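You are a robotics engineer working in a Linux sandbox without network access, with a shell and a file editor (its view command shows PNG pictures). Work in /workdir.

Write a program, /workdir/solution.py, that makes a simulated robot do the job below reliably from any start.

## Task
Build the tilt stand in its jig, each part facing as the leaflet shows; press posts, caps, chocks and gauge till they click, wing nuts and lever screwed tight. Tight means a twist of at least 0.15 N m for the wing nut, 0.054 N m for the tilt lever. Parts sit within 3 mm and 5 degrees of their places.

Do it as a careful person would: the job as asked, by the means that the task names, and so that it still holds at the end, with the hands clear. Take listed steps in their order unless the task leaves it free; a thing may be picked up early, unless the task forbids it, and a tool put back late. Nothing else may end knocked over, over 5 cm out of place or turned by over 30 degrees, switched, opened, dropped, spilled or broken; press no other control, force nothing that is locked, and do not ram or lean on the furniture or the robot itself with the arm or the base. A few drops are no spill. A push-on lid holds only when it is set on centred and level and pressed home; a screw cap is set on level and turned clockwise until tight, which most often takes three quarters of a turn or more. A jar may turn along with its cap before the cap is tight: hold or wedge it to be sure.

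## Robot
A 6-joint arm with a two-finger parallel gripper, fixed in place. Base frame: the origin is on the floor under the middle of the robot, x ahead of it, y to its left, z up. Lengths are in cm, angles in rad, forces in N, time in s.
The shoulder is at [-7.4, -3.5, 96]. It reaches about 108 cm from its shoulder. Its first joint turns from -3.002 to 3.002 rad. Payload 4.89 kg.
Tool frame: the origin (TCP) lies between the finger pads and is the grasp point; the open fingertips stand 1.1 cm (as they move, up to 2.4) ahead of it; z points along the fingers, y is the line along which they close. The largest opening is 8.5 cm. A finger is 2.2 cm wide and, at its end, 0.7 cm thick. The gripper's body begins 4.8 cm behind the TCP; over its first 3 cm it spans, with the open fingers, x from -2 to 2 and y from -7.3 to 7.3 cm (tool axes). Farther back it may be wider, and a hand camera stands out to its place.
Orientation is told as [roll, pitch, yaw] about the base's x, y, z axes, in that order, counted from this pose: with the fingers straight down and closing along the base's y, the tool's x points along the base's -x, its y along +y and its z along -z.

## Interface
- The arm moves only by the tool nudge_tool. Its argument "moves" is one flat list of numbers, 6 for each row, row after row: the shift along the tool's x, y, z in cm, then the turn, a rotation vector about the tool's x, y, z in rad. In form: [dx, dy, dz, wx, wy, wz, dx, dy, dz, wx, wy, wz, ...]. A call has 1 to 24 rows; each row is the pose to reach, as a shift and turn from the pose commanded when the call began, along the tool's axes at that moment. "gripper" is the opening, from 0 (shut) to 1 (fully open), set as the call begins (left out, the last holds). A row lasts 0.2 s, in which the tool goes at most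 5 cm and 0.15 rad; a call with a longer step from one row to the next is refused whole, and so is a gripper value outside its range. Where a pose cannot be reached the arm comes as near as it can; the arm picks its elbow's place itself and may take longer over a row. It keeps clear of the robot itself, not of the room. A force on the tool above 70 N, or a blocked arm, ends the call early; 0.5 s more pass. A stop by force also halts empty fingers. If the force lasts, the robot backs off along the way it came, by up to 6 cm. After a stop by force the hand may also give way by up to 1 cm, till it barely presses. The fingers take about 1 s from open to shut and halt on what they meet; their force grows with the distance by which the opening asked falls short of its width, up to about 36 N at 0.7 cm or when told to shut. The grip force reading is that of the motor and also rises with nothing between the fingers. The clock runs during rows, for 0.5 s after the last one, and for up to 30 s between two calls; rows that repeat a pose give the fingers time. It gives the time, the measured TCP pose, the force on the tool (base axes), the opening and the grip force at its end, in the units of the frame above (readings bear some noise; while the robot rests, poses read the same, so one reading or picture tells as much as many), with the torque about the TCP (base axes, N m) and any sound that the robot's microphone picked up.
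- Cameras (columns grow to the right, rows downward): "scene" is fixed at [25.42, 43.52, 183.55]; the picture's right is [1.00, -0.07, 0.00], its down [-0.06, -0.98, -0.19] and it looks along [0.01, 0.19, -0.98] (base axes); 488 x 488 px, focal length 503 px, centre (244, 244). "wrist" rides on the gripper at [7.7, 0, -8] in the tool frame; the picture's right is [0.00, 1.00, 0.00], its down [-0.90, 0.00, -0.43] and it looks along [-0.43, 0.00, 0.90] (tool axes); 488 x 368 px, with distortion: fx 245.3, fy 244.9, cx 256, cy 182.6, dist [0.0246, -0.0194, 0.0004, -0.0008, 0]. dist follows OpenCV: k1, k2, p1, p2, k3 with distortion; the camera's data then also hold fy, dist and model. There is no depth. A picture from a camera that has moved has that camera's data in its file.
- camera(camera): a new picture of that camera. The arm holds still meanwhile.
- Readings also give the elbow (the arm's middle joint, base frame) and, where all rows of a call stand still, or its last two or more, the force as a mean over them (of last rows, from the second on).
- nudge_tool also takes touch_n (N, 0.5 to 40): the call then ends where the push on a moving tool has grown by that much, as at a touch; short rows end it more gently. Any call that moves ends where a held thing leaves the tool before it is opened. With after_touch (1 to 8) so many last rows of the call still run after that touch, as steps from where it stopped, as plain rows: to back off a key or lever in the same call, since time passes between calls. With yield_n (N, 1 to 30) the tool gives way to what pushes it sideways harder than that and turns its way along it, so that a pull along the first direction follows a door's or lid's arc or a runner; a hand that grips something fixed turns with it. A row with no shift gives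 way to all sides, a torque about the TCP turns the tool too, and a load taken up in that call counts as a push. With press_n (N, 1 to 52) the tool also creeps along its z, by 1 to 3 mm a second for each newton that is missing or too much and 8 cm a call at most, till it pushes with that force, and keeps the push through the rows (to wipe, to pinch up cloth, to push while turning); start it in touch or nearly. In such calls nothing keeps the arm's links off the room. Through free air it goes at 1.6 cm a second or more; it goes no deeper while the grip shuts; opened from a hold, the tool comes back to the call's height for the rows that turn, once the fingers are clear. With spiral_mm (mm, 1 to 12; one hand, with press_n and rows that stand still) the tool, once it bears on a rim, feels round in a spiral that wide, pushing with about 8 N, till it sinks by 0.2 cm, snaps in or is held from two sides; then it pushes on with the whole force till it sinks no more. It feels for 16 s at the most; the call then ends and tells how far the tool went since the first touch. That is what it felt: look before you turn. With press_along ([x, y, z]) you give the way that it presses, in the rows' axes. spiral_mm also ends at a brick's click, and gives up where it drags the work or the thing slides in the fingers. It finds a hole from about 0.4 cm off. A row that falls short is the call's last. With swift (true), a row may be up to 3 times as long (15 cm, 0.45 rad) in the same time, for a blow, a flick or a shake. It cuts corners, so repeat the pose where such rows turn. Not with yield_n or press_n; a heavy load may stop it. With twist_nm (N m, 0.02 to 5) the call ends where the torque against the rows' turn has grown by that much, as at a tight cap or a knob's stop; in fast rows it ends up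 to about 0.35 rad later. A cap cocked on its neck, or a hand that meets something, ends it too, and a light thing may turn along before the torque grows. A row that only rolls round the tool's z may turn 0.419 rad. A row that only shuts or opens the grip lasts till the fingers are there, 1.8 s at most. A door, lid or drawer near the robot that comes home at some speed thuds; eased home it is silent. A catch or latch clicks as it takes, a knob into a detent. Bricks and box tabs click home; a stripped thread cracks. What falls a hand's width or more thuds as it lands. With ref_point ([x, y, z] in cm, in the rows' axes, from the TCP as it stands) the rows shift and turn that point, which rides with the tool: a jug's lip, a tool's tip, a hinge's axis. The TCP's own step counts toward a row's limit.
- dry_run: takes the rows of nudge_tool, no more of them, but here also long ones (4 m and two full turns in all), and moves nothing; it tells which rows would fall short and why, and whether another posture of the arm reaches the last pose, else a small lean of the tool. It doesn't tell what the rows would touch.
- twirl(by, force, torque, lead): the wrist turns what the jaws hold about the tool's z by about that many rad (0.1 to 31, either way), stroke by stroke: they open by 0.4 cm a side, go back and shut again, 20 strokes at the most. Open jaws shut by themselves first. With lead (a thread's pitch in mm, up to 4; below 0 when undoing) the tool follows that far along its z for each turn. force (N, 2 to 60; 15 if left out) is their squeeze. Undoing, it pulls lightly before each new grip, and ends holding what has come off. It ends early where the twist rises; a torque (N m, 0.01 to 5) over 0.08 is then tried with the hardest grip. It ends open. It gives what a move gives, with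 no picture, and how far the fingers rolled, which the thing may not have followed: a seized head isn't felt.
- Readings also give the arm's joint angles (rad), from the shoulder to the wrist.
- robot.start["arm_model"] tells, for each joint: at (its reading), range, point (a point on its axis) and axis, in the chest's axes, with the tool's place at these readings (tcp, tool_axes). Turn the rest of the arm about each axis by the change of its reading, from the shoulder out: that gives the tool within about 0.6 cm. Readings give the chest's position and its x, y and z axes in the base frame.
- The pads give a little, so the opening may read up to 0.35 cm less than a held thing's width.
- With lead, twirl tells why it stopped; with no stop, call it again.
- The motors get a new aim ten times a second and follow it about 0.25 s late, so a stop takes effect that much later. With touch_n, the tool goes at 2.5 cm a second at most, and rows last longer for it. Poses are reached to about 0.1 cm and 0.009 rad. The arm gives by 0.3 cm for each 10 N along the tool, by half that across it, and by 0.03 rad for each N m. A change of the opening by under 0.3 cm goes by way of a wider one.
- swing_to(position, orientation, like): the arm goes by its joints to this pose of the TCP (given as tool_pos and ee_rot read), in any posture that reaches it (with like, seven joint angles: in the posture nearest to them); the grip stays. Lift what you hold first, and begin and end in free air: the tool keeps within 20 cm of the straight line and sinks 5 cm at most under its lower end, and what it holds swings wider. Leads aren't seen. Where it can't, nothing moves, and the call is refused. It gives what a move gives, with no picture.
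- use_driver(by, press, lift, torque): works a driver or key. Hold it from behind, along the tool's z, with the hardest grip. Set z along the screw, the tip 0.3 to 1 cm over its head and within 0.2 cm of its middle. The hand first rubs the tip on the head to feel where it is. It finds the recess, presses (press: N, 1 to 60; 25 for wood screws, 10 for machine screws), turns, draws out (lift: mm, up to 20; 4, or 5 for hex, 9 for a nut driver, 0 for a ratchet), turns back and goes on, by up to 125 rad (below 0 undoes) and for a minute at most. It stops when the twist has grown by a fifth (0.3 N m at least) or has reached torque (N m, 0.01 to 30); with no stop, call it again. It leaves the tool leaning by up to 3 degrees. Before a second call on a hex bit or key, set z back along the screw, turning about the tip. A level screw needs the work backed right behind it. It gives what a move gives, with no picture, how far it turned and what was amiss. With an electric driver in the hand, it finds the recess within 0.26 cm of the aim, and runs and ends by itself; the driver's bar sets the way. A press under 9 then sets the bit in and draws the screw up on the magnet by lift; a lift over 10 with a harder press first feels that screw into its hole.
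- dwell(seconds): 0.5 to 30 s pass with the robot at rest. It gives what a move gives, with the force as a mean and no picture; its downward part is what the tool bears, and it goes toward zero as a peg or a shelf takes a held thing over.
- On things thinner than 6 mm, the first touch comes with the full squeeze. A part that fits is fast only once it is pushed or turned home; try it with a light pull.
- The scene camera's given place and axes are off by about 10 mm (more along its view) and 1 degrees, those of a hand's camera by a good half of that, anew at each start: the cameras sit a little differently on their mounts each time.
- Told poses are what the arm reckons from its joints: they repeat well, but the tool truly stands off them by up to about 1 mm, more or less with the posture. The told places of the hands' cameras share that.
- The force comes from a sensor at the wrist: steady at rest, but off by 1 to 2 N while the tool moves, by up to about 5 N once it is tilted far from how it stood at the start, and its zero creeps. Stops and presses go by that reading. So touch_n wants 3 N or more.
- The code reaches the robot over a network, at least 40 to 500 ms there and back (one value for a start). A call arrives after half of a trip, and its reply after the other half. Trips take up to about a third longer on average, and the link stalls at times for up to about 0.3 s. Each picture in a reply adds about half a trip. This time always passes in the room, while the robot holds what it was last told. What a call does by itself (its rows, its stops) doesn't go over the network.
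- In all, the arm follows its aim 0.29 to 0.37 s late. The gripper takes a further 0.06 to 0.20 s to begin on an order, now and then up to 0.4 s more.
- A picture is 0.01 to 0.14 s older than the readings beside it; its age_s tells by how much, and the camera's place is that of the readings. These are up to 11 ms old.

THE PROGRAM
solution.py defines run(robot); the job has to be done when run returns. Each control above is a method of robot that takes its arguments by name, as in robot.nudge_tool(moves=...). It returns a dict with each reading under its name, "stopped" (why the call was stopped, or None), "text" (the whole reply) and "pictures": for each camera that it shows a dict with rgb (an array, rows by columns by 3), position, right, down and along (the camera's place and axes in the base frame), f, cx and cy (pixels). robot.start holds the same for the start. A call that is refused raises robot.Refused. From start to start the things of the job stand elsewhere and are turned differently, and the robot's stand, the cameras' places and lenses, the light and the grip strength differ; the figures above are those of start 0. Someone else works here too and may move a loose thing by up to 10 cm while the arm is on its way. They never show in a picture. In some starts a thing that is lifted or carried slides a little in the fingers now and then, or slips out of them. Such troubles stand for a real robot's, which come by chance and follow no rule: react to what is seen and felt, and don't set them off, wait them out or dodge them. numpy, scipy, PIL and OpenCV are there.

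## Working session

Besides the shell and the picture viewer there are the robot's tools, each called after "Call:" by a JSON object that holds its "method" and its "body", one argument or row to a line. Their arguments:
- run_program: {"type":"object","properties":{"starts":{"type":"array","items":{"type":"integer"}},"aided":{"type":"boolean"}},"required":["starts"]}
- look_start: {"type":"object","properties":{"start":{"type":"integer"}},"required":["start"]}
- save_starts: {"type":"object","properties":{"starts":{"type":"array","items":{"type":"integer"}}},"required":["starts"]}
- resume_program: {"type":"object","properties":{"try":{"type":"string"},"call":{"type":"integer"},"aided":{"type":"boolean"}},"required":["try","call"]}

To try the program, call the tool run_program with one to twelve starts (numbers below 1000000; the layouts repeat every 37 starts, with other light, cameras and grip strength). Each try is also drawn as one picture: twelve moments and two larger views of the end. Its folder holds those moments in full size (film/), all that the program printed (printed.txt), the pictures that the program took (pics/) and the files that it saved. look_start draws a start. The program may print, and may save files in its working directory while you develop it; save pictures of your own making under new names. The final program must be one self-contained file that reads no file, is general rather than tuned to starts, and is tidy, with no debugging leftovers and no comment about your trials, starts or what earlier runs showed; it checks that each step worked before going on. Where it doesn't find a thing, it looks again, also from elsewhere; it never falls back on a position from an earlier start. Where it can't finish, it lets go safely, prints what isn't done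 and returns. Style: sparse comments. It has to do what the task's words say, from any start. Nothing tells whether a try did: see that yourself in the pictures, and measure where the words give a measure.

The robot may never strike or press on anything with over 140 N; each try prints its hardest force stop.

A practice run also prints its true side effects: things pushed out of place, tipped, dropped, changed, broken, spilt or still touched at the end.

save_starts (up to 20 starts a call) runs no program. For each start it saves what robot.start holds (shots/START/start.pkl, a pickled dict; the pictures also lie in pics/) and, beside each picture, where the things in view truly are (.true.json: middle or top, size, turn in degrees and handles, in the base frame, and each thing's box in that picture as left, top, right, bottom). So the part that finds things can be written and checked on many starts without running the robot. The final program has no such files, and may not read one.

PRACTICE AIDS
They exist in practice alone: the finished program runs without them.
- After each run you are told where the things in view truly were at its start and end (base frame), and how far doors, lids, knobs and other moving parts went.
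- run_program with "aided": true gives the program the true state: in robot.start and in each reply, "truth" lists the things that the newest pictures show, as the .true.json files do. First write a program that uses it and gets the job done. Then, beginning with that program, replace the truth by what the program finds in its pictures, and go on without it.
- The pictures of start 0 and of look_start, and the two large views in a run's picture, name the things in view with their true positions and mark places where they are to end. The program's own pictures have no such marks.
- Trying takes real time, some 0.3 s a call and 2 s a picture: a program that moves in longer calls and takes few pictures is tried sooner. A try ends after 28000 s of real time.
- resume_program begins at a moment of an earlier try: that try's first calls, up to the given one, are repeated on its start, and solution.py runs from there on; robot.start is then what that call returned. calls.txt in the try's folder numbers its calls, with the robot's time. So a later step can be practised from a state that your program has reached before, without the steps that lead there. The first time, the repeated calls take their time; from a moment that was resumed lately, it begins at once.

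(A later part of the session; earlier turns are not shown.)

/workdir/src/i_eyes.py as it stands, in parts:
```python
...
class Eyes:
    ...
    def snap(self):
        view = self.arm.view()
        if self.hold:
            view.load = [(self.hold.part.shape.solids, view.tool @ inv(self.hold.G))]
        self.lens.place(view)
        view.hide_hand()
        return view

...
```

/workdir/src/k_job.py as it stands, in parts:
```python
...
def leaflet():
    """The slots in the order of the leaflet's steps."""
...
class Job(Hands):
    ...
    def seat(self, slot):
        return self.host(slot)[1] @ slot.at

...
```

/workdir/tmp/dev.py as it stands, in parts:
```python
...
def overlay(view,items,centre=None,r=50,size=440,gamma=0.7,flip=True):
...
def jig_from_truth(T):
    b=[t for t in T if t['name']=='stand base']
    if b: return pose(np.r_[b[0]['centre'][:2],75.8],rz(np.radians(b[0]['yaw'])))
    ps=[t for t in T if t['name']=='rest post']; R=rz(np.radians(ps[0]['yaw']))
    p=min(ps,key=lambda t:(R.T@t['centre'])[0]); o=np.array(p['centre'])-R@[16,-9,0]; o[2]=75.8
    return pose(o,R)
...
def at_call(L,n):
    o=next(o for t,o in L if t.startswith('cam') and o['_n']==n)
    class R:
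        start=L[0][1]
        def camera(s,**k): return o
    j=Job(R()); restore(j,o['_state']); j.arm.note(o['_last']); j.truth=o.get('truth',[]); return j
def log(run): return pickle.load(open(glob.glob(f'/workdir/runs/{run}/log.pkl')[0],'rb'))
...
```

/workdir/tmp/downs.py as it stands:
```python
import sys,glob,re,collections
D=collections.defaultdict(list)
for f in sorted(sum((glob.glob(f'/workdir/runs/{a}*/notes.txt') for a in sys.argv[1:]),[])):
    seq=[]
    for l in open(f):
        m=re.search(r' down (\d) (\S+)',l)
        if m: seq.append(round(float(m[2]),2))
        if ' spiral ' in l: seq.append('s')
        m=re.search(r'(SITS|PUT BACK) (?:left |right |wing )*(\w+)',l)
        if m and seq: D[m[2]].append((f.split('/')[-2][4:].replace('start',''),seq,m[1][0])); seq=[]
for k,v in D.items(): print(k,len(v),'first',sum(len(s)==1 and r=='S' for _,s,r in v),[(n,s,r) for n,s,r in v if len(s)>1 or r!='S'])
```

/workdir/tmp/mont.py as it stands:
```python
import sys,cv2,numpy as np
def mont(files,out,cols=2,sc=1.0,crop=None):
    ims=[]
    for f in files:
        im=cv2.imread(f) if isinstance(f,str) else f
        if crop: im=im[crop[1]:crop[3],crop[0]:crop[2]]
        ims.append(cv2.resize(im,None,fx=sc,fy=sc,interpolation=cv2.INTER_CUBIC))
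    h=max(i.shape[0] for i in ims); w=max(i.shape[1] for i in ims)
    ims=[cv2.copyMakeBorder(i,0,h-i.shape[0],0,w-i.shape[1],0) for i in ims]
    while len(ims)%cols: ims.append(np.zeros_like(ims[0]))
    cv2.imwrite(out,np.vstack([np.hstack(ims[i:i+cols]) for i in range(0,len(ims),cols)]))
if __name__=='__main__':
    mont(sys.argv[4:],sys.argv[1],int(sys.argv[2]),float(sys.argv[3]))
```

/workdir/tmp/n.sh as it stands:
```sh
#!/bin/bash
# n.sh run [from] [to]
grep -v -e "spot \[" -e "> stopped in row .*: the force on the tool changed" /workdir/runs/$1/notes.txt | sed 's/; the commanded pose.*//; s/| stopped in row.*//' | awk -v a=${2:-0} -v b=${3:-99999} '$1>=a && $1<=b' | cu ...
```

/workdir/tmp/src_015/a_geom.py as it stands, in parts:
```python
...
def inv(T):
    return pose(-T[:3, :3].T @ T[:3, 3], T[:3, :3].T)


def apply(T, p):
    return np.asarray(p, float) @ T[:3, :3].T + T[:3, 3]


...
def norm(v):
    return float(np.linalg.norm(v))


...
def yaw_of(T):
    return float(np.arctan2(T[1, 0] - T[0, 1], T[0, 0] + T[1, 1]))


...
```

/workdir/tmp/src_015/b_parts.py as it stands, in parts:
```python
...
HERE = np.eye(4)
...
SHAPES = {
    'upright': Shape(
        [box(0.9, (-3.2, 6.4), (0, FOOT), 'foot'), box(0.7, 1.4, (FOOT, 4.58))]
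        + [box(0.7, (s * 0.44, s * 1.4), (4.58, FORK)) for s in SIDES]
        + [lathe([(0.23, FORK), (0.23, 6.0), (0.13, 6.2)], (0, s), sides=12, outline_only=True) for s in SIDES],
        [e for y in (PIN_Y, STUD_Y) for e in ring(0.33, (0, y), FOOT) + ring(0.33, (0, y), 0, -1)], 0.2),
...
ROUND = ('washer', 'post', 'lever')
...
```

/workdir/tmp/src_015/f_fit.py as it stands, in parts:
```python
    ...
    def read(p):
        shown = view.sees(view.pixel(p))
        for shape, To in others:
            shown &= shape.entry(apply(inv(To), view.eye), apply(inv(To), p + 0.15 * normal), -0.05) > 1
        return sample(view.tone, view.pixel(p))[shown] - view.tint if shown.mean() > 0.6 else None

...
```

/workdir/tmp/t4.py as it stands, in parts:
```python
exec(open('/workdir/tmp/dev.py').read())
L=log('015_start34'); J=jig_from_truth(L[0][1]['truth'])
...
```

Call:
{"method": "run_program", "body": {
  "starts": [37,45,47,52,63,68,2,4,9,13,19,23],
  "aided": true
}}

```text
start 37: the program ran to its end; ended at 1369 s after 706 calls; force stops 0; side effects: none; picture: runs/018_start37/film.png
truly, at the start (base frame, cm): bearing upright middle [9.0, 56.0, 77.1], turned 94.0 degrees; thick washer middle [3.2, 61.5, 76.8], turned 0.0 degrees; bearing upright middle [-9.0, 75.6, 78.0], turned -127.0 degrees; thick washer middle [3.2, 67.7, 76.8], turned 0.0 degrees; tilt platform middle [50.3, 80.4, 78.0], turned 0.0 degrees; wing nut middle [16.6, 84.6, 76.7], turned -55.0 degrees; rest post middle [45.0, 62.5, 78.5], turned 0.0 degrees; wing nut middle [16.5, 56.1, 74.6], turned 4.0 degrees; rest post middle [50.0, 62.5, 78.5], turned 0.0 degrees; bearing cap middle [8.6, 72.4, 76.5], turned -124.0 degrees; wheel chock middle [-9.8, 81.1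, 74.8], turned 106.0 degrees; bearing cap middle [-9.8, 67.3, 74.7], turned -166.0 degrees; wheel chock middle [5.3, 80.8, 76.6], turned -10.0 degrees; angle gauge middle [24.3, 56.5, 75.5], turned 172.0 degrees; tilt lever middle [66.4, 70.0, 74.9], turned 118.0 degrees
truly, at the end (base frame, cm): bearing upright middle [37.9, 73.1, 79.8], turned -1.0 degrees; thick washer middle [37.9, 76.7, 77.6], turned 119.0 degrees; bearing upright middle [20.2, 73.2, 79.8], turned 0.0 degrees; thick washer middle [20.2, 76.8, 77.6], turned 30.0 degrees; tilt platform middle [29.9, 69.9, 82.5], turned 0.0 degrees; wing nut middle [20.3, 76.7, 78.7], turned -164.0 degrees; wing nut middle [37.9, 76.7, 78.7], turned 5.0 degrees; bearing cap middle [20.2, 71.6, 83.0], turned -1.0 degrees; wheel chock middle [34.3, 69.5, 83.5], turned 180.0 degrees; bearing cap middle [37.9, 71.5, 83.0], turned -1.0 degrees; wheel chock middle [23.7, 69.6, 83.5], turned -1.0 degrees; angle gauge middle [29.0, 64.3, 84.1], turned 0.0 degrees; tilt lever middle [39.8, 71.4, 85.8], turned 91.0 degrees; stand base middle [29.1, 71.5, 77.3], turned 0.0 degrees; blue project board middle [29.0, 74.0, 75.8], turned 0.0 degrees; tilt stand leaflet middle [26.4, 104.6, 87.3], turned -3.0 degrees
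53 t104 LOST upright 0 [-11.354 -4.221 9.214]
573 t1105 pick failed [-0.064 0.023 -0.582 0.002 0.002 0.004] [0.1 0.8 2.2]
The tilt stand is built.
cpu 74 real 1914

start 45: the program ran to its end; ended at 1158 s after 621 calls; force stops 0; side effects: none; picture: runs/018_start45/film.png
truly, at the start (base frame, cm): bearing upright middle [36.5, 43.6, 77.1], turned 82.0 degrees; thick washer middle [45.8, 34.2, 76.8], turned -45.0 degrees; bearing upright middle [57.5, 43.9, 78.9], turned -34.0 degrees; thick washer middle [50.1, 38.5, 76.8], turned -45.0 degrees; tilt platform middle [92.4, 14.2, 78.0], turned -45.0 degrees; wing nut middle [51.5, 46.7, 76.7], turned 160.0 degrees; rest post middle [76.0, 5.3, 78.5], turned -45.0 degrees; wing nut middle [49.7, 51.1, 74.9], turned -117.0 degrees; rest post middle [79.5, 1.8, 78.5], turned -45.0 degrees; bearing cap middle [65.8, 54.1, 76.5], turned -56.0 degrees; wheel chock middle [45.7, 25.6, 74.8], turned -133.0 degrees; bearing cap middle [61.7, 16.5, 76.5], turned 27.0 degrees; wheel chock middle [58.9, 54.4, 76.6], turned 179.0 degrees; angle gauge middle [77.2, 39.9, 77.3], turned 156.0 degrees; tilt lever middle [93.3, -4.2, 77.4], turned 59.0 degrees; stand base middle [71.1, 23.0, 77.3], turned -45.0 degrees
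truly, at the end (base frame, cm): bearing upright middle [78.4, 17.8, 79.8], turned -45.0 degrees; thick washer middle [81.0, 20.4, 77.6], turned 123.0 degrees; bearing upright middle [66.0, 30.4, 79.8], turned -45.0 degrees; thick washer middle [68.6, 32.9, 77.6], turned -64.0 degrees; tilt platform middle [70.5, 21.4, 82.5], turned -46.0 degrees; wing nut middle [68.6, 32.9, 78.7], turned 146.0 degrees; wing nut middle [80.9, 20.4, 78.7], turned 132.0 degrees; bearing cap middle [77.3, 16.7, 83.0], turned 135.0 degrees; wheel chock middle [73.3, 17.9, 83.5], turned 135.0 degrees; bearing cap middle [64.9, 29.3, 83.0], turned 136.0 degrees; wheel chock middle [65.9, 25.4, 83.5], turned 135.0 degrees; angle gauge middle [65.9, 18.0, 84.1], turned -46.0 degrees; tilt lever middle [78.5, 15.4, 85.8], turned 47.0 degrees; stand base middle [71.1, 23.0, 77.3], turned -45.0 degrees; blue project board middle [72.8, 24.7, 75.8], turned -45.0 degrees; tilt stand leaflet middle [92.9, 48.9, 87.3], turned -48.0 degrees
240 t463 no room 0.368
240 t463 PUT BACK right wing nut
264 t505 no room 0.17
264 t505 PUT BACK right wing nut
597 t1109 not tight [0.025 0.025 0.025 0.035 0.025 0.035 0.015] [-0.01 -0.02]
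The tilt stand is built.
cpu 77 real 1744

start 47: the program ran to its end; ended at 1395 s after 787 calls; force stops 0; side effects: none; picture: runs/018_start47/film.png
truly, at the start (base frame, cm): bearing upright middle [47.5, 42.4, 78.9], turned 17.0 degrees; thick washer middle [42.2, 51.8, 76.8], turned -45.0 degrees; bearing upright middle [52.1, 52.8, 78.9], turned 138.0 degrees; thick washer middle [46.6, 56.2, 76.8], turned -45.0 degrees; tilt platform middle [91.2, 26.9, 77.8], turned -126.0 degrees; wing nut middle [35.4, 52.7, 74.9], turned -37.0 degrees; rest post middle [72.5, 23.0, 78.5], turned -45.0 degrees; wing nut middle [61.6, 60.6, 76.7], turned -131.0 degrees; rest post middle [76.0, 19.4, 78.5], turned -45.0 degrees; bearing cap middle [55.4, 68.7, 76.5], turned 15.0 degrees; wheel chock middle [54.3, 75.0, 76.6], turned 103.0 degrees; bearing cap middle [77.7, 49.1, 76.5], turned -126.0 degrees; wheel chock middle [35.1, 62.0, 74.8], turned -111.0 degrees; angle gauge middle [57.5, 34.3, 77.3], turned 59.0 degrees; tilt lever middle [77.4, 10.5, 77.4], turned -87.0 degrees; stand base middle [67.5, 40.7, 77.3], turned -45.0 degrees
truly, at the end (base frame, cm): bearing upright middle [74.9, 35.6, 79.8], turned -45.0 degrees; thick washer middle [77.5, 38.2, 77.6], turned -128.0 degrees; bearing upright middle [62.5, 48.0, 79.8], turned -45.0 degrees; thick washer middle [65.0, 50.6, 77.6], turned 50.0 degrees; tilt platform middle [67.0, 39.0, 82.5], turned -45.0 degrees; wing nut middle [77.5, 38.1, 78.7], turned -34.0 degrees; wing nut middle [65.0, 50.6, 78.7], turned 161.0 degrees; bearing cap middle [61.3, 46.9, 83.0], turned 135.0 degrees; wheel chock middle [62.5, 43.0, 83.5], turned -46.0 degrees; bearing cap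 middle [73.8, 34.5, 83.0], turned 135.0 degrees; wheel chock middle [69.9, 35.5, 83.5], turned -45.0 degrees; angle gauge middle [62.5, 35.6, 84.1], turned -45.0 degrees; tilt lever middle [75.2, 33.1, 85.8], turned 52.0 degrees; stand base middle [67.6, 40.7, 77.3], turned -45.0 degrees; blue project board middle [69.3, 42.4, 75.8], turned -45.0 degrees; tilt stand leaflet middle [92.7, 63.8, 87.3], turned -56.0 degrees
50 t96 LOST upright 0 [-13.587 -0.403 10.784]
101 t178 PUT BACK left upright
153 t263 PUT BACK left upright
465 t844 DOES NOT SIT right post
The tilt stand is built.
cpu 79 real 2047

start 52: the program ran to its end; ended at 1216 s after 609 calls; force stops 0; side effects: none; picture: runs/018_start52/film.png
truly, at the start (base frame, cm): bearing upright middle [44.7, 60.1, 74.8], turned 127.0 degrees; thick washer middle [49.3, 44.8, 76.8], turned -45.0 degrees; bearing upright middle [60.2, 32.6, 78.9], turned 46.0 degrees; thick washer middle [53.7, 49.1, 76.8], turned -45.0 degrees; tilt platform middle [96.0, 24.8, 78.0], turned -45.0 degrees; wing nut middle [40.0, 51.1, 74.7], turned -134.0 degrees; rest post middle [79.5, 15.9, 78.5], turned -45.0 degrees; wing nut middle [64.8, 65.7, 76.7], turned 84.0 degrees; rest post middle [83.1, 12.4, 78.5], turned -45.0 degrees; bearing cap middle [62.0, 59.9, 76.5], turned 82.0 degrees; wheel chock middle [91.0, 39.7, 76.6], turned -131.0 degrees; bearing cap middle [72.8, 66.9, 74.7], turned -17.0 degrees; wheel chock middle [67.1, 49.6, 76.6], turned 161.0 degrees; angle gauge middle [81.9, 46.1, 77.3], turned 86.0 degrees; tilt lever middle [93.3, 7.8, 79.2], turned 141.0 degrees
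truly, at the end (base frame, cm): bearing upright middle [81.9, 28.5, 79.8], turned -45.0 degrees; thick washer middle [84.5, 31.0, 77.6], turned -86.0 degrees; bearing upright middle [69.5, 41.0, 79.8], turned -46.0 degrees; thick washer middle [72.1, 43.5, 77.6], turned -40.0 degrees; tilt platform middle [74.0, 31.9, 82.5], turned -45.0 degrees; wing nut middle [84.5, 31.0, 78.7], turned -44.0 degrees; wing nut middle [72.1, 43.5, 78.7], turned -30.0 degrees; rest post middle [74.1, 26.7, 79.4], turned -80.0 degrees; bearing cap middle [68.4, 39.8, 83.0], turned 135.0 degrees; wheel chock middle [76.8, 28.5, 83.5], turned 135.0 degrees; bearing cap middle [80.8, 27.4, 83.0], turned 134.0 degrees; wheel chock middle [69.4, 36.0, 83.5], turned -45.0 degrees; angle gauge middle [69.4, 28.6, 84.1], turned -45.0 degrees; tilt lever middle [82.1, 26.0, 85.8], turned 24.0 degrees; stand base middle [74.6, 33.6, 77.3], turned -45.0 degrees; blue project board middle [76.4, 35.4, 75.8], turned -45.0 degrees
221 t464 pick failed [-0.059 0.02 -0.25 -0.005 -0.002 -0] [-0.212 0.354 0.4]
The tilt stand is built.
cpu 73 real 1798

start 63: the program ran to its end; ended at 1068 s after 595 calls; force stops 0; side effects: none; picture: runs/018_start63/film.png
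truly, at the start (base frame, cm): bearing upright middle [0.0, 57.1, 78.0], turned 109.0 degrees; thick washer middle [13.2, 56.5, 76.8], turned 0.0 degrees; bearing upright middle [8.8, 79.7, 78.9], turned 164.0 degrees; thick washer middle [13.2, 62.7, 76.8], turned 0.0 degrees; tilt platform middle [60.3, 75.4, 78.0], turned 0.0 degrees; wing nut middle [28.0, 54.1, 76.7], turned -24.0 degrees; rest post middle [55.0, 57.5, 78.5], turned 0.0 degrees; wing nut middle [1.4, 69.3, 74.9], turned 145.0 degrees; rest post middle [60.0, 57.5, 78.5], turned 0.0 degrees; bearing cap middle [28.2, 77.3, 76.5], turned 41.0 degrees; wheel chock middle [46.8, 77.9, 76.6], turned -158.0 degrees; bearing cap middle [1.0, 75.7, 74.7], turned 160.0 degrees; wheel chock middle [35.1, 80.5, 76.6], turned 176.0 degrees; angle gauge middle [19.1, 79.1, 77.3], turned 62.0 degrees; tilt lever middle [51.3, 51.1, 77.4], turned -144.0 degrees
truly, at the end (base frame, cm): bearing upright middle [47.8, 68.0, 79.8], turned 0.0 degrees; thick washer middle [47.8, 71.7, 77.6], turned -133.0 degrees; bearing upright middle [30.2, 68.1, 79.8], turned 0.0 degrees; thick washer middle [30.2, 71.8, 77.6], turned 6.0 degrees; tilt platform middle [39.7, 64.9, 82.5], turned -1.0 degrees; wing nut middle [30.2, 71.7, 78.7], turned -176.0 degrees; wing nut middle [47.8, 71.7, 78.7], turned 173.0 degrees; bearing cap middle [30.2, 66.5, 83.0], turned -180.0 degrees; wheel chock middle [44.2, 64.4, 83.5], turned 180.0 degrees; bearing cap middle [47.8, 66.4, 83.0], turned -1.0 degrees; wheel chock middle [33.6, 64.5, 83.5], turned 180.0 degrees; angle gauge middle [38.9, 59.3, 84.1], turned -1.0 degrees; tilt lever middle [49.6, 66.4, 85.8], turned -180.0 degrees; stand base middle [39.0, 66.5, 77.3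], turned 0.0 degrees; blue project board middle [39.0, 69.0, 75.8], turned 0.0 degrees; tilt stand leaflet middle [38.1, 96.8, 87.3], turned -1.0 degrees
The tilt stand is built.
cpu 75 real 1648

start 68: the program ran to its end; ended at 961 s after 552 calls; force stops 0; side effects: none; picture: runs/018_start68/film.png
truly, at the start (base frame, cm): bearing upright middle [25.8, 65.7, 78.9], turned 2.0 degrees; thick washer middle [13.2, 56.5, 76.8], turned 0.0 degrees; bearing upright middle [13.7, 71.7, 78.9], turned 6.0 degrees; thick washer middle [13.2, 62.7, 76.8], turned 0.0 degrees; tilt platform middle [60.3, 75.4, 78.0], turned 0.0 degrees; wing nut middle [5.7, 68.3, 76.7], turned 117.0 degrees; rest post middle [55.0, 57.5, 78.5], turned 0.0 degrees; wing nut middle [38.6, 51.8, 75.4], turned -94.0 degrees; rest post middle [60.0, 57.5, 78.5], turned 0.0 degrees; bearing cap middle [44.2, 77.7, 76.5], turned 21.0 degrees; wheel chock middle [1.1, 63.5, 74.8], turned -140.0 degrees; bearing cap middle [9.3, 55.2, 76.5], turned -45.0 degrees; wheel chock middle [10.9, 81.4, 76.6], turned -85.0 degrees; angle gauge middle [12.2, 87.1, 75.5], turned -13.0 degrees; tilt lever middle [71.1, 55.4, 79.2], turned -47.0 degrees
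truly, at the end (base frame, cm): bearing upright middle [30.2, 68.1, 79.8], turned 0.0 degrees; thick washer middle [30.2, 71.7, 77.6], turned -14.0 degrees; bearing upright middle [47.8, 68.1, 79.8], turned 0.0 degrees; thick washer middle [47.8, 71.7, 77.6], turned 120.0 degrees; tilt platform middle [39.8, 64.9, 82.5], turned 0.0 degrees; wing nut middle [30.2, 71.7, 78.7], turned 9.0 degrees; wing nut middle [47.8, 71.7, 78.7], turned -176.0 degrees; bearing cap middle [30.2, 66.5, 83.0], turned 0.0 degrees; wheel chock middle [44.3, 64.5, 83.5], turned 179.0 degrees; bearing cap middle [47.8, 66.5, 83.0], turned 0.0 degrees; wheel chock middle [33.7, 64.5, 83.5], turned 180.0 degrees; angle gauge middle [39.0, 59.3, 84.1], turned 0.0 degrees; tilt lever middle [49.7, 66.5, 85.8], turned -127.0 degrees; stand base middle [39.0, 66.5, 77.3], turned 0.0 degrees; blue project board middle [39.0, 69.0, 75.8], turned 0.0 degrees; tilt stand leaflet middle [46.1, 99.8, 87.3], turned 4.0 degrees
106 t174 no room 0.018
106 t174 PUT BACK left washer
The tilt stand is built.
cpu 59 real 1514

start 2: the program ran to its end; ended at 919 s after 534 calls; force stops 0; side effects: none; picture: runs/018_start2/film.png
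truly, at the start (base frame, cm): bearing upright middle [54.5, 21.4, 78.9], turned 93.0 degrees; thick washer middle [45.8, 34.2, 76.8], turned -45.0 degrees; bearing upright middle [40.4, 30.3, 77.1], turned 46.0 degrees; thick washer middle [50.1, 38.5, 76.8], turned -45.0 degrees; tilt platform middle [92.4, 14.2, 78.0], turned -45.0 degrees; wing nut middle [58.6, 54.2, 76.7], turned 68.0 degrees; rest post middle [76.0, 5.3, 78.5], turned -45.0 degrees; wing nut middle [51.5, 30.5, 76.7], turned 18.0 degrees; rest post middle [79.5, 1.8, 78.5], turned -45.0 degrees; bearing cap middle [49.8, 49.1, 76.5], turned 107.0 degrees; wheel chock middle [53.7, 55.9, 75.8], turned 13.0 degrees; bearing cap middle [63.3, 53.7, 76.5], turned 140.0 degrees; wheel chock middle [40.5, 43.3, 74.8], turned 173.0 degrees; angle gauge middle [42.5, 49.0, 75.5], turned 7.0 degrees; tilt lever middle [92.1, -2.7, 79.2], turned -27.0 degrees; stand base middle [71.1, 23.0, 77.3], turned -45.0 degrees
truly, at the end (base frame, cm): bearing upright middle [66.0, 30.3, 79.8], turned -45.0 degrees; thick washer middle [81.0, 20.4, 77.6], turned -21.0 degrees; bearing upright middle [78.5, 17.9, 79.8], turned -45.0 degrees; thick washer middle [68.6, 32.9, 77.6], turned 15.0 degrees; tilt platform middle [70.6, 21.3, 82.5], turned -45.0 degrees; wing nut middle [81.0, 20.4, 78.7], turned -50.0 degrees; wing nut middle [68.6, 32.9, 78.7], turned 143.0 degrees; bearing cap middle [77.4, 16.7, 83.0], turned -45.0 degrees; wheel chock middle [73.5, 17.8, 83.5], turned 135.0 degrees; bearing cap middle [64.9, 29.2, 83.0], turned 135.0 degrees; wheel chock middle [66.0, 25.3, 83.5], turned 135.0 degrees; angle gauge middle [66.0, 17.9, 84.1], turned -45.0 degrees; tilt lever middle [78.7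, 15.4, 85.8], turned 160.0 degrees; stand base middle [71.1, 23.0, 77.3], turned -45.0 degrees; blue project board middle [72.8, 24.7, 75.8], turned -45.0 degrees; tilt stand leaflet middle [100.1, 39.5, 87.3], turned -52.0 degrees
The tilt stand is built.
cpu 58 real 1607

start 4: the program ran to its end; ended at 1135 s after 548 calls; force stops 0; side effects: none; picture: runs/018_start4/film.png
truly, at the start (base frame, cm): bearing upright middle [48.1, 41.2, 78.9], turned -80.0 degrees; thick washer middle [38.7, 41.2, 76.8], turned -45.0 degrees; bearing upright middle [47.8, 58.2, 78.9], turned -71.0 degrees; thick washer middle [43.1, 45.6, 76.8], turned -45.0 degrees; tilt platform middle [85.3, 21.3, 78.0], turned -45.0 degrees; wing nut middle [43.9, 63.7, 74.9], turned -111.0 degrees; rest post middle [68.9, 12.4, 78.5], turned -45.0 degrees; wing nut middle [36.0, 36.4, 74.7], turned 118.0 degrees; rest post middle [72.5, 8.8, 78.5], turned -45.0 degrees; bearing cap middle [39.2, 48.1, 76.5], turned -136.0 degrees; wheel chock middle [64.5, 44.8, 76.6], turned 135.0 degrees; bearing cap middle [71.0, 41.7, 76.5], turned 139.0 degrees; wheel chock middle [45.7, 26.7, 74.8], turned -152.0 degrees; angle gauge middle [32.5, 44.3, 77.3], turned -16.0 degrees; tilt lever middle [60.3, 13.1, 77.4], turned 133.0 degrees; stand base middle [64.0, 30.1, 77.3], turned -45.0 degrees
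truly, at the end (base frame, cm): bearing upright middle [58.9, 37.4, 79.8], turned -45.0 degrees; thick washer middle [73.9, 27.5, 77.6], turned 10.0 degrees; bearing upright middle [71.3, 24.9, 79.8], turned -45.0 degrees; thick washer middle [61.5, 39.9, 77.6], turned -70.0 degrees; tilt platform middle [63.4, 28.4, 82.5], turned -45.0 degrees; wing nut middle [61.5, 40.0, 78.7], turned -31.0 degrees; wing nut middle [73.9, 27.5, 78.7], turned -42.0 degrees; bearing cap middle [70.2, 23.8, 83.0], turned 135.0 degrees; wheel chock middle [58.8, 32.4, 83.5], turned 135.0 degrees; bearing cap middle [57.8, 36.3, 83.0], turned -45.0 degrees; wheel chock middle [66.3, 24.9, 83.5], turned -45.0 degrees; angle gauge middle [58.9, 25.0, 84.1], turned -45.0 degrees; tilt lever middle [71.5, 22.5, 85.8], turned -117.0 degrees; stand base middle [64.0, 30.1, 77.3], turned -45.0 degrees; blue project board middle [65.8, 31.8, 75.8], turned -45.0 degrees; tilt stand leaflet middle [83.9, 55.9, 87.3], turned -49.0 degrees
The tilt stand is built.
cpu 61 real 1658

start 9: the program ran to its end; ended at 1005 s after 586 calls; force stops 0; side effects: none; picture: runs/018_start9/film.png
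truly, at the start (base frame, cm): bearing upright middle [66.6, 20.2, 77.1], turned -126.0 degrees; thick washer middle [49.3, 44.8, 76.8], turned -45.0 degrees; bearing upright middle [56.3, 33.1, 78.9], turned -156.0 degrees; thick washer middle [53.7, 49.1, 76.8], turned -45.0 degrees; tilt platform middle [96.0, 24.8, 78.0], turned -45.0 degrees; wing nut middle [53.0, 40.7, 76.7], turned -46.0 degrees; rest post middle [79.5, 15.9, 78.5], turned -45.0 degrees; wing nut middle [44.8, 46.5, 76.7], turned 18.0 degrees; rest post middle [83.1, 12.4, 78.5], turned -45.0 degrees; bearing cap middle [48.4, 53.5, 76.5], turned 50.0 degrees; wheel chock middle [71.9, 66.6, 74.8], turned 41.0 degrees; bearing cap middle [65.5, 64.7, 76.5], turned -138.0 degrees; wheel chock middle [78.9, 46.2, 76.6], turned 158.0 degrees; angle gauge middle [63.2, 43.3, 77.3], turned -168.0 degrees; tilt lever middle [95.5, 4.9, 77.4], turned -68.0 degrees
truly, at the end (base frame, cm): bearing upright middle [82.0, 28.5, 79.8], turned -45.0 degrees; thick washer middle [84.5, 31.0, 77.6], turned -75.0 degrees; bearing upright middle [69.5, 40.9, 79.8], turned -45.0 degrees; thick washer middle [72.1, 43.4, 77.6], turned -22.0 degrees; tilt platform middle [74.0, 31.9, 82.5], turned -45.0 degrees; wing nut middle [72.1, 43.5, 78.7], turned -25.0 degrees; wing nut middle [84.5, 31.0, 78.7], turned -57.0 degrees; bearing cap middle [68.4, 39.8, 83.0], turned -45.0 degrees; wheel chock middle [76.9, 28.4, 83.5], turned -45.0 degrees; bearing cap middle [80.8, 27.3, 83.0], turned 135.0 degrees; wheel chock middle [69.4, 35.9, 83.5], turned 135.0 degrees; angle gauge middle [69.5, 28.5, 84.1], turned -46.0 degrees; tilt lever middle [82.1, 26.0, 85.8], turned 27.0 degrees; stand base middle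 [74.6, 33.6, 77.3], turned -45.0 degrees; blue project board middle [76.4, 35.3, 75.8], turned -45.0 degrees; tilt stand leaflet middle [101.7, 53.2, 87.3], turned -47.0 degrees
313 t566 LOST platform 0 [10.463 9.554 14.213]
The tilt stand is built.
cpu 65 real 1566

start 13: the program ran to its end; ended at 1119 s after 580 calls; force stops 0; side effects: none; picture: runs/018_start13/film.png
truly, at the start (base frame, cm): bearing upright middle [14.5, 54.2, 78.9], turned 20.0 degrees; thick washer middle [8.2, 51.5, 76.8], turned 0.0 degrees; bearing upright middle [-6.0, 49.7, 77.1], turned 119.0 degrees; thick washer middle [8.2, 57.7, 76.8], turned 0.0 degrees; tilt platform middle [55.3, 70.4, 78.0], turned 0.0 degrees; wing nut middle [13.6, 45.8, 74.9], turned -66.0 degrees; rest post middle [50.0, 52.5, 78.5], turned 0.0 degrees; wing nut middle [2.3, 61.9, 76.7], turned 44.0 degrees; rest post middle [55.0, 52.5, 78.5], turned 0.0 degrees; bearing cap middle [22.0, 75.2, 76.5], turned -23.0 degrees; wheel chock middle [-3.6, 65.9, 74.8], turned 176.0 degrees; bearing cap middle [14.2, 62.8, 76.5], turned 164.0 degrees; wheel chock middle [38.7, 74.3, 76.6], turned 82.0 degrees; angle gauge middle [10.7, 73.5, 77.3], turned -149.0 degrees; tilt lever middle [48.9, 60.8, 79.2], turned 75.0 degrees; stand base middle [34.0, 61.5, 77.3], turned 0.0 degrees
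truly, at the end (base frame, cm): bearing upright middle [25.2, 63.1, 79.8], turned 0.0 degrees; thick washer middle [42.8, 66.7, 77.6], turned -131.0 degrees; bearing upright middle [42.8, 63.1, 79.8], turned 0.0 degrees; thick washer middle [25.2, 66.7, 77.6], turned -41.0 degrees; tilt platform middle [34.9, 59.9, 82.5], turned 0.0 degrees; wing nut middle [42.8, 66.6, 78.7], turned -4.0 degrees; wing nut middle [25.2, 66.7, 78.7], turned 5.0 degrees; bearing cap middle [42.8, 61.5, 83.0], turned 180.0 degrees; wheel chock middle [39.4, 59.5, 83.5], turned 179.0 degrees; bearing cap middle [25.2, 61.5, 83.0], turned -180.0 degrees; wheel chock middle [28.8, 59.5, 83.5], turned 0.0 degrees; angle gauge middle [34.0, 54.3, 84.1], turned 0.0 degrees; tilt lever middle [44.8, 61.4, 85.8], turned -48.0 degrees; stand base middle [34.0, 61.5, 77.3], turned 0.0 degrees; blue project board middle [34.0, 64.0, 75.8], turned 0.0 degrees; tilt stand leaflet middle [33.0, 93.4, 87.3], turned -6.0 degrees
The tilt stand is built.
cpu 71 real 1642

start 19: the program ran to its end; ended at 1053 s after 544 calls; force stops 0; side effects: none; picture: runs/018_start19/film.png
truly, at the start (base frame, cm): bearing upright middle [56.9, 73.7, 78.9], turned 96.0 degrees; thick washer middle [42.2, 51.8, 76.8], turned -45.0 degrees; bearing upright middle [59.1, 60.5, 78.9], turned -114.0 degrees; thick washer middle [46.6, 56.2, 76.8], turned -45.0 degrees; tilt platform middle [88.9, 31.9, 78.0], turned -45.0 degrees; wing nut middle [50.3, 42.8, 76.7], turned 119.0 degrees; rest post middle [72.5, 23.0, 78.5], turned -45.0 degrees; wing nut middle [39.2, 47.0, 74.9], turned 149.0 degrees; rest post middle [76.0, 19.4, 78.5], turned -45.0 degrees; bearing cap middle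 [64.8, 71.3, 75.7], turned 135.0 degrees; wheel chock middle [37.6, 63.9, 74.8], turned -12.0 degrees; bearing cap middle [57.6, 52.0, 76.5], turned 39.0 degrees; wheel chock middle [46.5, 67.1, 76.6], turned -56.0 degrees; angle gauge middle [66.8, 57.3, 77.3], turned -116.0 degrees; tilt lever middle [81.7, 6.2, 77.4], turned -70.0 degrees
truly, at the end (base frame, cm): bearing upright middle [75.0, 35.5, 79.8], turned -45.0 degrees; thick washer middle [77.5, 38.1, 77.6], turned -76.0 degrees; bearing upright middle [62.5, 48.0, 79.8], turned -45.0 degrees; thick washer middle [65.0, 50.5, 77.6], turned -77.0 degrees; tilt platform middle [67.0, 39.0, 82.5], turned -45.0 degrees; wing nut middle [65.0, 50.6, 78.7], turned 160.0 degrees; wing nut middle [77.5, 38.1, 78.7], turned 150.0 degrees; bearing cap middle [73.8, 34.4, 83.0], turned 135.0 degrees; wheel chock middle [69.9, 35.5, 83.5], turned 135.0 degrees; bearing cap middle [61.3, 46.9, 83.0], turned -46.0 degrees; wheel chock middle [62.4, 43.0, 83.5], turned 135.0 degrees; angle gauge middle [62.5, 35.6, 84.1], turned -45.0 degrees; tilt lever middle [75.1, 33.1, 85.8], turned 28.0 degrees; stand base middle [67.6, 40.7, 77.3], turned -45.0 degrees; blue project board middle [69.3, 42.4, 75.8], turned -45.0 degrees; tilt stand leaflet middle [94.4, 56.8, 87.3], turned -48.0 degrees
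The tilt stand is built.
cpu 59 real 1578

start 23: the program ran to its end; ended at 1011 s after 584 calls; force stops 0; side effects: none; picture: runs/018_start23/film.png
truly, at the start (base frame, cm): bearing upright middle [42.9, 53.0, 78.9], turned -130.0 degrees; thick washer middle [8.2, 56.5, 76.8], turned 0.0 degrees; bearing upright middle [8.0, 70.8, 78.9], turned 12.0 degrees; thick washer middle [8.2, 62.7, 76.8], turned 0.0 degrees; tilt platform middle [55.3, 75.4, 78.0], turned 0.0 degrees; wing nut middle [19.5, 60.6, 76.7], turned -118.0 degrees; rest post middle [50.0, 57.5, 78.5], turned 0.0 degrees; wing nut middle [7.9, 86.7, 74.9], turned -111.0 degrees; rest post middle [55.0, 57.5, 78.5], turned 0.0 degrees; bearing cap middle [18.9, 79.7, 76.5], turned -33.0 degrees; wheel chock middle [24.6, 84.0, 76.6], turned 102.0 degrees; bearing cap middle [12.9, 62.6, 76.5], turned 108.0 degrees; wheel chock middle [31.8, 78.5, 76.6], turned -152.0 degrees; angle gauge middle [-5.1, 67.9, 75.9], turned -141.0 degrees; tilt lever middle [71.7, 58.6, 77.4], turned 77.0 degrees; stand base middle [34.0, 66.5, 77.3], turned 0.0 degrees
truly, at the end (base frame, cm): bearing upright middle [42.9, 68.1, 79.8], turned 0.0 degrees; thick washer middle [42.9, 71.7, 77.6], turned -94.0 degrees; bearing upright middle [25.3, 68.1, 79.8], turned 0.0 degrees; thick washer middle [25.2, 71.7, 77.6], turned -111.0 degrees; tilt platform middle [34.9, 64.9, 82.5], turned 0.0 degrees; wing nut middle [25.3, 71.7, 78.7], turned 10.0 degrees; wing nut middle [42.9, 71.7, 78.7], turned 180.0 degrees; bearing cap middle [42.9, 66.5, 83.0], turned 180.0 degrees; wheel chock middle [39.4, 64.5, 83.5], turned 180.0 degrees; bearing cap middle [25.3, 66.5,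 83.0], turned -180.0 degrees; wheel chock middle [28.8, 64.5, 83.5], turned 0.0 degrees; angle gauge middle [34.0, 59.3, 84.1], turned 0.0 degrees; tilt lever middle [44.8, 66.5, 85.8], turned -25.0 degrees; stand base middle [34.1, 66.5, 77.3], turned 0.0 degrees; blue project board middle [34.0, 69.0, 75.8], turned 0.0 degrees; tilt stand leaflet middle [45.1, 96.5, 87.3], turned 0.0 degrees
390 t682 pick failed [0.007 -0.073 -0.051 0.002 0.004 0.004] [0.8 -0.62 -0.61]
The tilt stand is built.
cpu 61 real 1531
```

```bash
cd /workdir && cat > tmp/check.py <<'EOF'
exec(open('/workdir/tmp/dev.py').read())
for f in sorted(sum((glob.glob(f'/workdir/runs/{a}*/log.pkl') for a in sys.argv[1:]),[])):
    L=pickle.load(open(f,'rb')); J=jig_from_truth(L[0][1]['truth']); out=[]; worst=0
    S=leaflet(); seat={}
    for s in S: seat[s]=(seat[s.host] if s.host else HERE)@s.at
    obs=[t for k,o in L if k.startswith('cam') for t in o.get('truth',[])]
    for s in S:
        c=apply(seat[s],SHAPES[s.kind].centre)
        near=[t for t in obs if t['name'].endswith(s.kind) and norm(apply(inv(J),t['centre'])-c)<1.5]
        if not near: out.append(s.name+' NEVER'); continue
        t=near[-1]; d=apply(inv(J),t['centre'])-c; yaw=(t['yaw']-np.degrees(yaw_of(J))+180)%360-180
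        if s.kind in('cap','chock'): yaw=(yaw+90)%180-90
        if s.kind in ROUND+('nut',): yaw=0
        worst=max(worst,norm(d))
        if norm(d)>0.22 or abs(yaw)>2 or t.get('tilt',0)>2: out.append(f"{s.name} {d.round(2)} y{yaw:.0f} t{t.get('tilt')}")
    heard=collections.Counter(w for k,o in L[1:] for l in o['text'].splitlines() if l.startswith('heard') for w in l[6:].replace(',',' ').split())
    print(f.split('/')[-2],round(worst,2),dict(heard),out)
EOF
python3 tmp/check.py 018; python3 tmp/downs.py 018; export W=160; tmp/n.sh 018_start45 215 285 | grep -v "^.* last look"; tmp/n.sh 018_start45 585 612;  echo; tmp/n.sh 018_start47 60 180 | grep -E "plan|grip|feel|down|spiral|PUT|SITS"
```

```text
018_start13 0.14 {'snap': 7} []
018_start19 0.12 {'snap': 7} []
018_start2 0.14 {'snap': 7} []
018_start23 0.17 {'snap': 7} []
018_start37 0.15 {'snap': 7} []
018_start4 0.16 {'snap': 7} []
018_start45 0.17 {'snap': 7} []
018_start47 1.15 {'snap': 6} ['right post [0.14 0.25 1.11] y0 t7']
018_start52 0.15 {'snap': 7} []
018_start63 0.15 {'snap': 7} []
018_start68 0.11 {'snap': 7} []
018_start9 0.17 {'snap': 7} []
upright 26 first 23 [('2', [1.96, -0.03], 'S'), ('47', [0.76, 0.81, 0.77, 0.73], 'P'), ('47', [0.77, 0.74, 0.75, 0.75], 'P')]
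washer 24 first 18 [('2', [0.71, 0.75, 0.82, 's'], 'S'), ('23', [0.73, 0.75, 0.07], 'S'), ('23', [0.67, 0.01], 'S'), ('37', [0.62, 0.62, 0.01], 'S'), ('4', [0.66, 0.52, 0.64, 's'], 'S'), ('68', [0.76, 0.01], 'S')]
nut 24 first 24 []
post 24 first 24 []
platform 12 first 7 [('19', [0.79, -0.0], 'S'), ('45', [1.01, 0.04], 'S'), ('47', [0.41, 0.27, 0.25, 0.27, -0.02], 'S'), ('52', [1.08, 1.03, 0.99, -0.01], 'S'), ('63', [0.9, 0.98, 1.0, 0.0], 'S')]
cap 24 first 24 []
chock 24 first 24 []
gauge 12 first 12 []
lever 12 first 12 []
217 t426 feel 57 0.79 [0.011 -0.032 0.046 -0.004 -0.007 0.004]
219 t430 set down 0.055 [0.283 0.848 0.7]
227 t442 inspect nut 115 0.81 inf [-29.999 2.016 0.951] 0
227 t442 plan True 0.4 1.6 1.6 value -0.108 slant 0 0 G [-0 0 3.729] to [8.85 5.2 1.97] 0
237 t457 grip nut 0.4 0.41 -0.067 0.015 [0.028 -0.057 0.04]
240 t463 feel 20 0.57 [-0.642 0.025 -0.12 -0.003 0.374 -0.011]
240 t463 host [-0.005 0.018 0.076 -0 0 -0.003] 258 301
240 t463 no room 0.368
240 t463 PUT BACK right wing nut
242 t467 feel 24 0.62 [-0.004 -0.006 0.007 -0.001 0.014 -0.008]
244 t472 set down -0.086 [0.425 1.273 1.6]
252 t483 inspect nut 115 0.79 inf [-29.364 1.982 0.951] 0
252 t483 plan True 0.4 1.6 1.6 value -0.108 slant 0 0 G [-0 0 3.729] to [8.85 5.2 1.97] 0
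261 t499 grip nut 0.4 0.41 -0.033 -0.025 [-0.049 0.389 -0.04]
264 t505 feel 23 0.6 [-0.332 0.035 -0.49 -0.005 0.172 -0.013]
264 t505 host [-0.01 0.015 0.084 -0 0 -0.004] 263 298
264 t505 no room 0.17
264 t505 PUT BACK right wing nut
266 t510 feel 18 0.54 [-0.377 -0.019 -0.002 -0.004 0.17 -0.002]
268 t515 set down -0.51 [0.425 0.848 1.4]
276 t526 inspect nut 116 0.78 inf [-28.805 2.017 0.948] 0
276 t526 plan True 0.4 1.6 1.6 value -0.108 slant 0 0 G [-0 0 3.729] to [8.85 5.2 1.97] 0
587 t1090 stroke 0 False 2.939 0.12 2.18 [0 0.283 -0.3] [-0.092 0.149 0.01]
590 t1099    > stopped in row 9: the torque grew by the amount asked
590 t1099 stroke 1 True -0.821 0.061 2.26 [0.354 0.778 -0.7] [-0.092 0.021 -0.01]
597 t1109 not tight [0.025 0.025 0.025 0.035 0.025 0.035 0.015] [-0.01 -0.02]
598 t1113 stroke 2 False 2.933 0.02 2.26 [0.708 0.989 -0.1] [0.036 0.304 0.02]
601 t1125 stroke 3 False 2.935 -0.08 2.29 [0.283 0.565 -0.3] [0.021 0.276 -0.01]
604 t1134    > stopped in row 7: the torque grew by the amount asked
604 t1134 stroke 4 True -1.642 -0.13 2.29 [0.92 0.636 -0.6] [-0.071 0.042 -0.03]
611 t1144 tight [0.07 0.07 0.1 0.11 0.1 0.1 0.39] [-0.01 -0.02 0.01 -0.02]

63 t115 plan True 1.4 2.6 2.6 value 0.255 slant 0 0 G [0 -0 6.218] to [-8.85 0 0.9] 0
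71 t129 grip upright 1.4 1.4 -0.017 -0.006 [0.283 -0.141 0.98]
74 t134 feel 87 0.73 [0.038 0.008 -0.032 -0.004 -0.009 0.004]
79 t144 down 0 0.758 2.04 [0.99 -0.99 1] [-0.002 0.028]
81 t145 feel 91 0.73 [-0.042 -0.003 0.002 -0.004 0.002 -0.002]
86 t154 down 1 0.812 2.04 [-0.071 -0.495 1.4] [0.067 -0.04]
88 t156 feel 93 0.74 [0.006 0.016 -0.016 -0 -0 -0.002]
93 t165 down 2 0.765 2.04 [0.637 -0.778 1.2] [0 0.025]
95 t167 feel 89 0.72 [0.003 -0.036 -0.02 0.003 0.001 0.002]
100 t176 down 3 0.734 2.04 [0.637 -0.353 1.3] [0.014 0.006]
101 t178 PUT BACK left upright
103 t182 feel 89 0.72 [-0.017 0.076 0.007 0.003 0.005 0.014]
105 t186 set down -0.039 [-0.566 0.141 1.7]
113 t197 plan True 1.4 2.6 2.6 value 0.255 slant 0.001 0 G [0 -0 6.218] to [-8.85 0 0.9] 0
123 t213 grip upright 1.4 1.4 -0.007 0.06 [-0.346 -0.516 0.49]
126 t219 feel 83 0.72 [0.001 0.021 -0.034 -0.005 0.002 0]
131 t228 down 0 0.769 2.04 [-0.495 0.353 1.1] [0.026 -0.01]
133 t230 feel 87 0.72 [-0.01 0.004 -0.045 0 0.001 0.002]
138 t239 down 1 0.739 2.04 [-0.071 -0.071 2.3] [0.012 0.012]
140 t241 feel 87 0.72 [-0.022 -0.01 0.018 -0.006 -0.001 -0.002]
145 t250 down 2 0.747 2.04 [-0.071 -0.354 1.8] [0.035 -0.002]
147 t252 feel 86 0.72 [-0.014 -0.005 -0.003 0.002 0.001 0.001]
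152 t261 down 3 0.75 2.04 [1.061 -0.919 1.3] [0.016 0.077]
153 t263 PUT BACK left upright
155 t266 feel 95 0.76 [0.005 0.023 0.018 0.006 0.001 0.013]
159 t273 set down 0.004 [0.495 -1.343 1]
167 t284 plan True 1.4 2.6 2.6 value 0.25 slant 0.111 0 G [0 -0 6.218] to [-8.85 0 0.9] 0
180 t303 grip upright 1.4 1.4 -0.042 0.007 [0.064 -0.573 0.28]
```

```bash
cd /workdir && export W=160; tmp/n.sh 018_start47 425 545 | grep -v -e "last look" -e " host "; cat > tmp/t5.py <<'EOF'
exec(open('/workdir/tmp/dev.py').read())
L=log('018_start47'); J=jig_from_truth(L[0][1]['truth']); ims=[]
prev=None
for t,o in L:
    if t.startswith('cam') and (60<o['_n']<200 or 440<o['_n']<800):
        s=[(x['name'][-7:],apply(inv(J),x['centre']).round(1).tolist(),x['yaw']+45,x.get('tilt')) for x in o['truth'] if (('post' in x['name'] and apply(inv(J),x['centre'])[0]>0 and apply(inv(J),x['centre'])[0]<10) or ('upright' in x['name'] and o['_n']<200 and o['_n'] in(74,81,189,186,183)))]
        if s and s!=prev: print(o['_n'],s); prev=s
cams=[o['_n'] for t,o in L if t.startswith('cam')]
for n in (81,min(c for c in cams if c>=459),min(c for c in cams if c>=463),cams[-2]):
    j=at_call(L,n); v=j.snap(); ims.append(overlay(v,[],size=600))
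cv2.imwrite('tmp/a.png',np.vstack([np.hstack(ims[:2]),np.hstack(ims[2:4])]))
EOF
python3 tmp/t5.py
```

```text
427 t786    > heard: snap 
427 t786 down 0 0.039 0.97 [-0.212 -0.778 1.7] [0.055 -0.05]
430 t789 SITS left post [0.002 0.048 -0.03 0.003 0.001 -0] 31 51
436 t799 inspect post 58 0.72 7.058 [21.024 -8.999 2.689] 0
436 t799 plan True 1.29 2.49 2.49 value -0.115 slant 0 0 G [0 0 5.649] to [4.53 -5.2 0.8] 0
444 t811 grip post 1.29 1.27 -0.022 0.017 [-0.155 -0.792 0.09]
447 t817 feel 20 0.56 [-0.054 -0.551 -0.228 -0.162 0.005 -0.001]
451 t824 down 0 0.828 0.97 [0.707 -0.283 1.2] [0.021 0.024]
452 t826 press 12 0.781 [-0.134 -1.464 9.48] 0
453 t827 press 20 0.763 [0.001 -2.447 17.63] 0
454 t829 press 28 -0.225 [0.891 -0.382 19.08] 0
455 t829 feel 10 0.53 [0.018 1.394 -0.665 0.356 -0.005 0.001]
459 t835 SITS right post [0.047 0.009 0.05 -0.001 0 0] 9 61
465 t844 SITS right post [-0.002 -0.012 0.047 -0.003 0.002 0] 31 201
465 t844 DOES NOT SIT right post
471 t853 inspect platform 478 0.72 inf [26.571 7.025 1.961] 0.236
471 t853 plan True 0.57 1.77 1.77 value -0.263 slant 0.453 0.393 G [1.043 4.905 4.042] to [0 0 5.96] 0
480 t868 grip platform 0.57 0.6 0.01 -0.019 [-0.105 -2.001 -0.04]
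484 t878 feel 73 0.5 [-0.033 -0.017 -0.231 0.005 -0.002 0.008]
489 t888 down 0 0.412 1.1 [0.495 -1.202 -2.5] [-0.03 0.02]
491 t889 feel 74 0.5 [-0.009 0.006 -0.027 0.005 0.006 0.003]
496 t898 down 1 0.269 1.1 [0.708 -1.697 -1.1] [-0.007 0.021]
498 t900 feel 68 0.49 [0.007 0.012 -0.022 0.001 0.003 -0.001]
503 t909 down 2 0.252 1.1 [0.071 -1.909 -1] [-0.028 0.03]
505 t911 feel 68 0.49 [-0.026 -0.002 -0.046 0.003 0.005 -0]
510 t920 down 3 0.266 1.1 [0.919 -0.07 -0.5] [-0.018 -0.024]
512 t922 feel 42 0.41 [-0.001 -0.019 -0.176 0.003 -0.004 0.004]
517 t932 down 4 -0.024 1.1 [0.566 -0.141 -1.9] [0.009 0.081]
520 t935 SITS platform [0.1 0.033 -0.01 -0.008 -0.002 0.002] 273 391
526 t944 inspect cap 97 0.82 10.446 [1.2 13.178 0.676] 0
526 t944 plan True 3.58 4.78 4.78 value -0.647 slant 0 0.005 G [0 0 2.484] to [-8.812 0.004 6.483] 0.005
534 t955 inspect cap 96 0.82 9.88 [-28.386 11.302 0.676] 0
534 t955 plan True 3.58 4.78 4.78 value -0.647 slant 0 0.005 G [0 0 2.484] to [-8.812 0.004 6.483] 0.005
542 t967 grip cap 3.58 3.6 -0.023 -0.008 [-0.764 0.339 0.25]
74 [('upright', [-8.7, 1.6, 7.1], 0.0, 1), ('upright', [-14.2, -1.2, 3.6], -110.0, 6)]
81 [('upright', [-8.8, 1.6, 6.7], 0.0, 0), ('upright', [-14.2, -1.2, 3.6], -110.0, 6)]
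183 [('upright', [-15.2, -12.9, 3.1], 61.0, 0), ('upright', [-8.9, 1.6, 7.1], 0.0, 0)]
447 [('st post', [4.6, -5.2, 5.4], -101.0, 1)]
455 [('st post', [4.7, -4.9, 4.6], -106.0, 7)]
459 [('st post', [1.4, 0.0, 1.6], 154.0, 90)]
780 [('st post', [1.3, 0.1, 1.6], 154.0, 90)]
```

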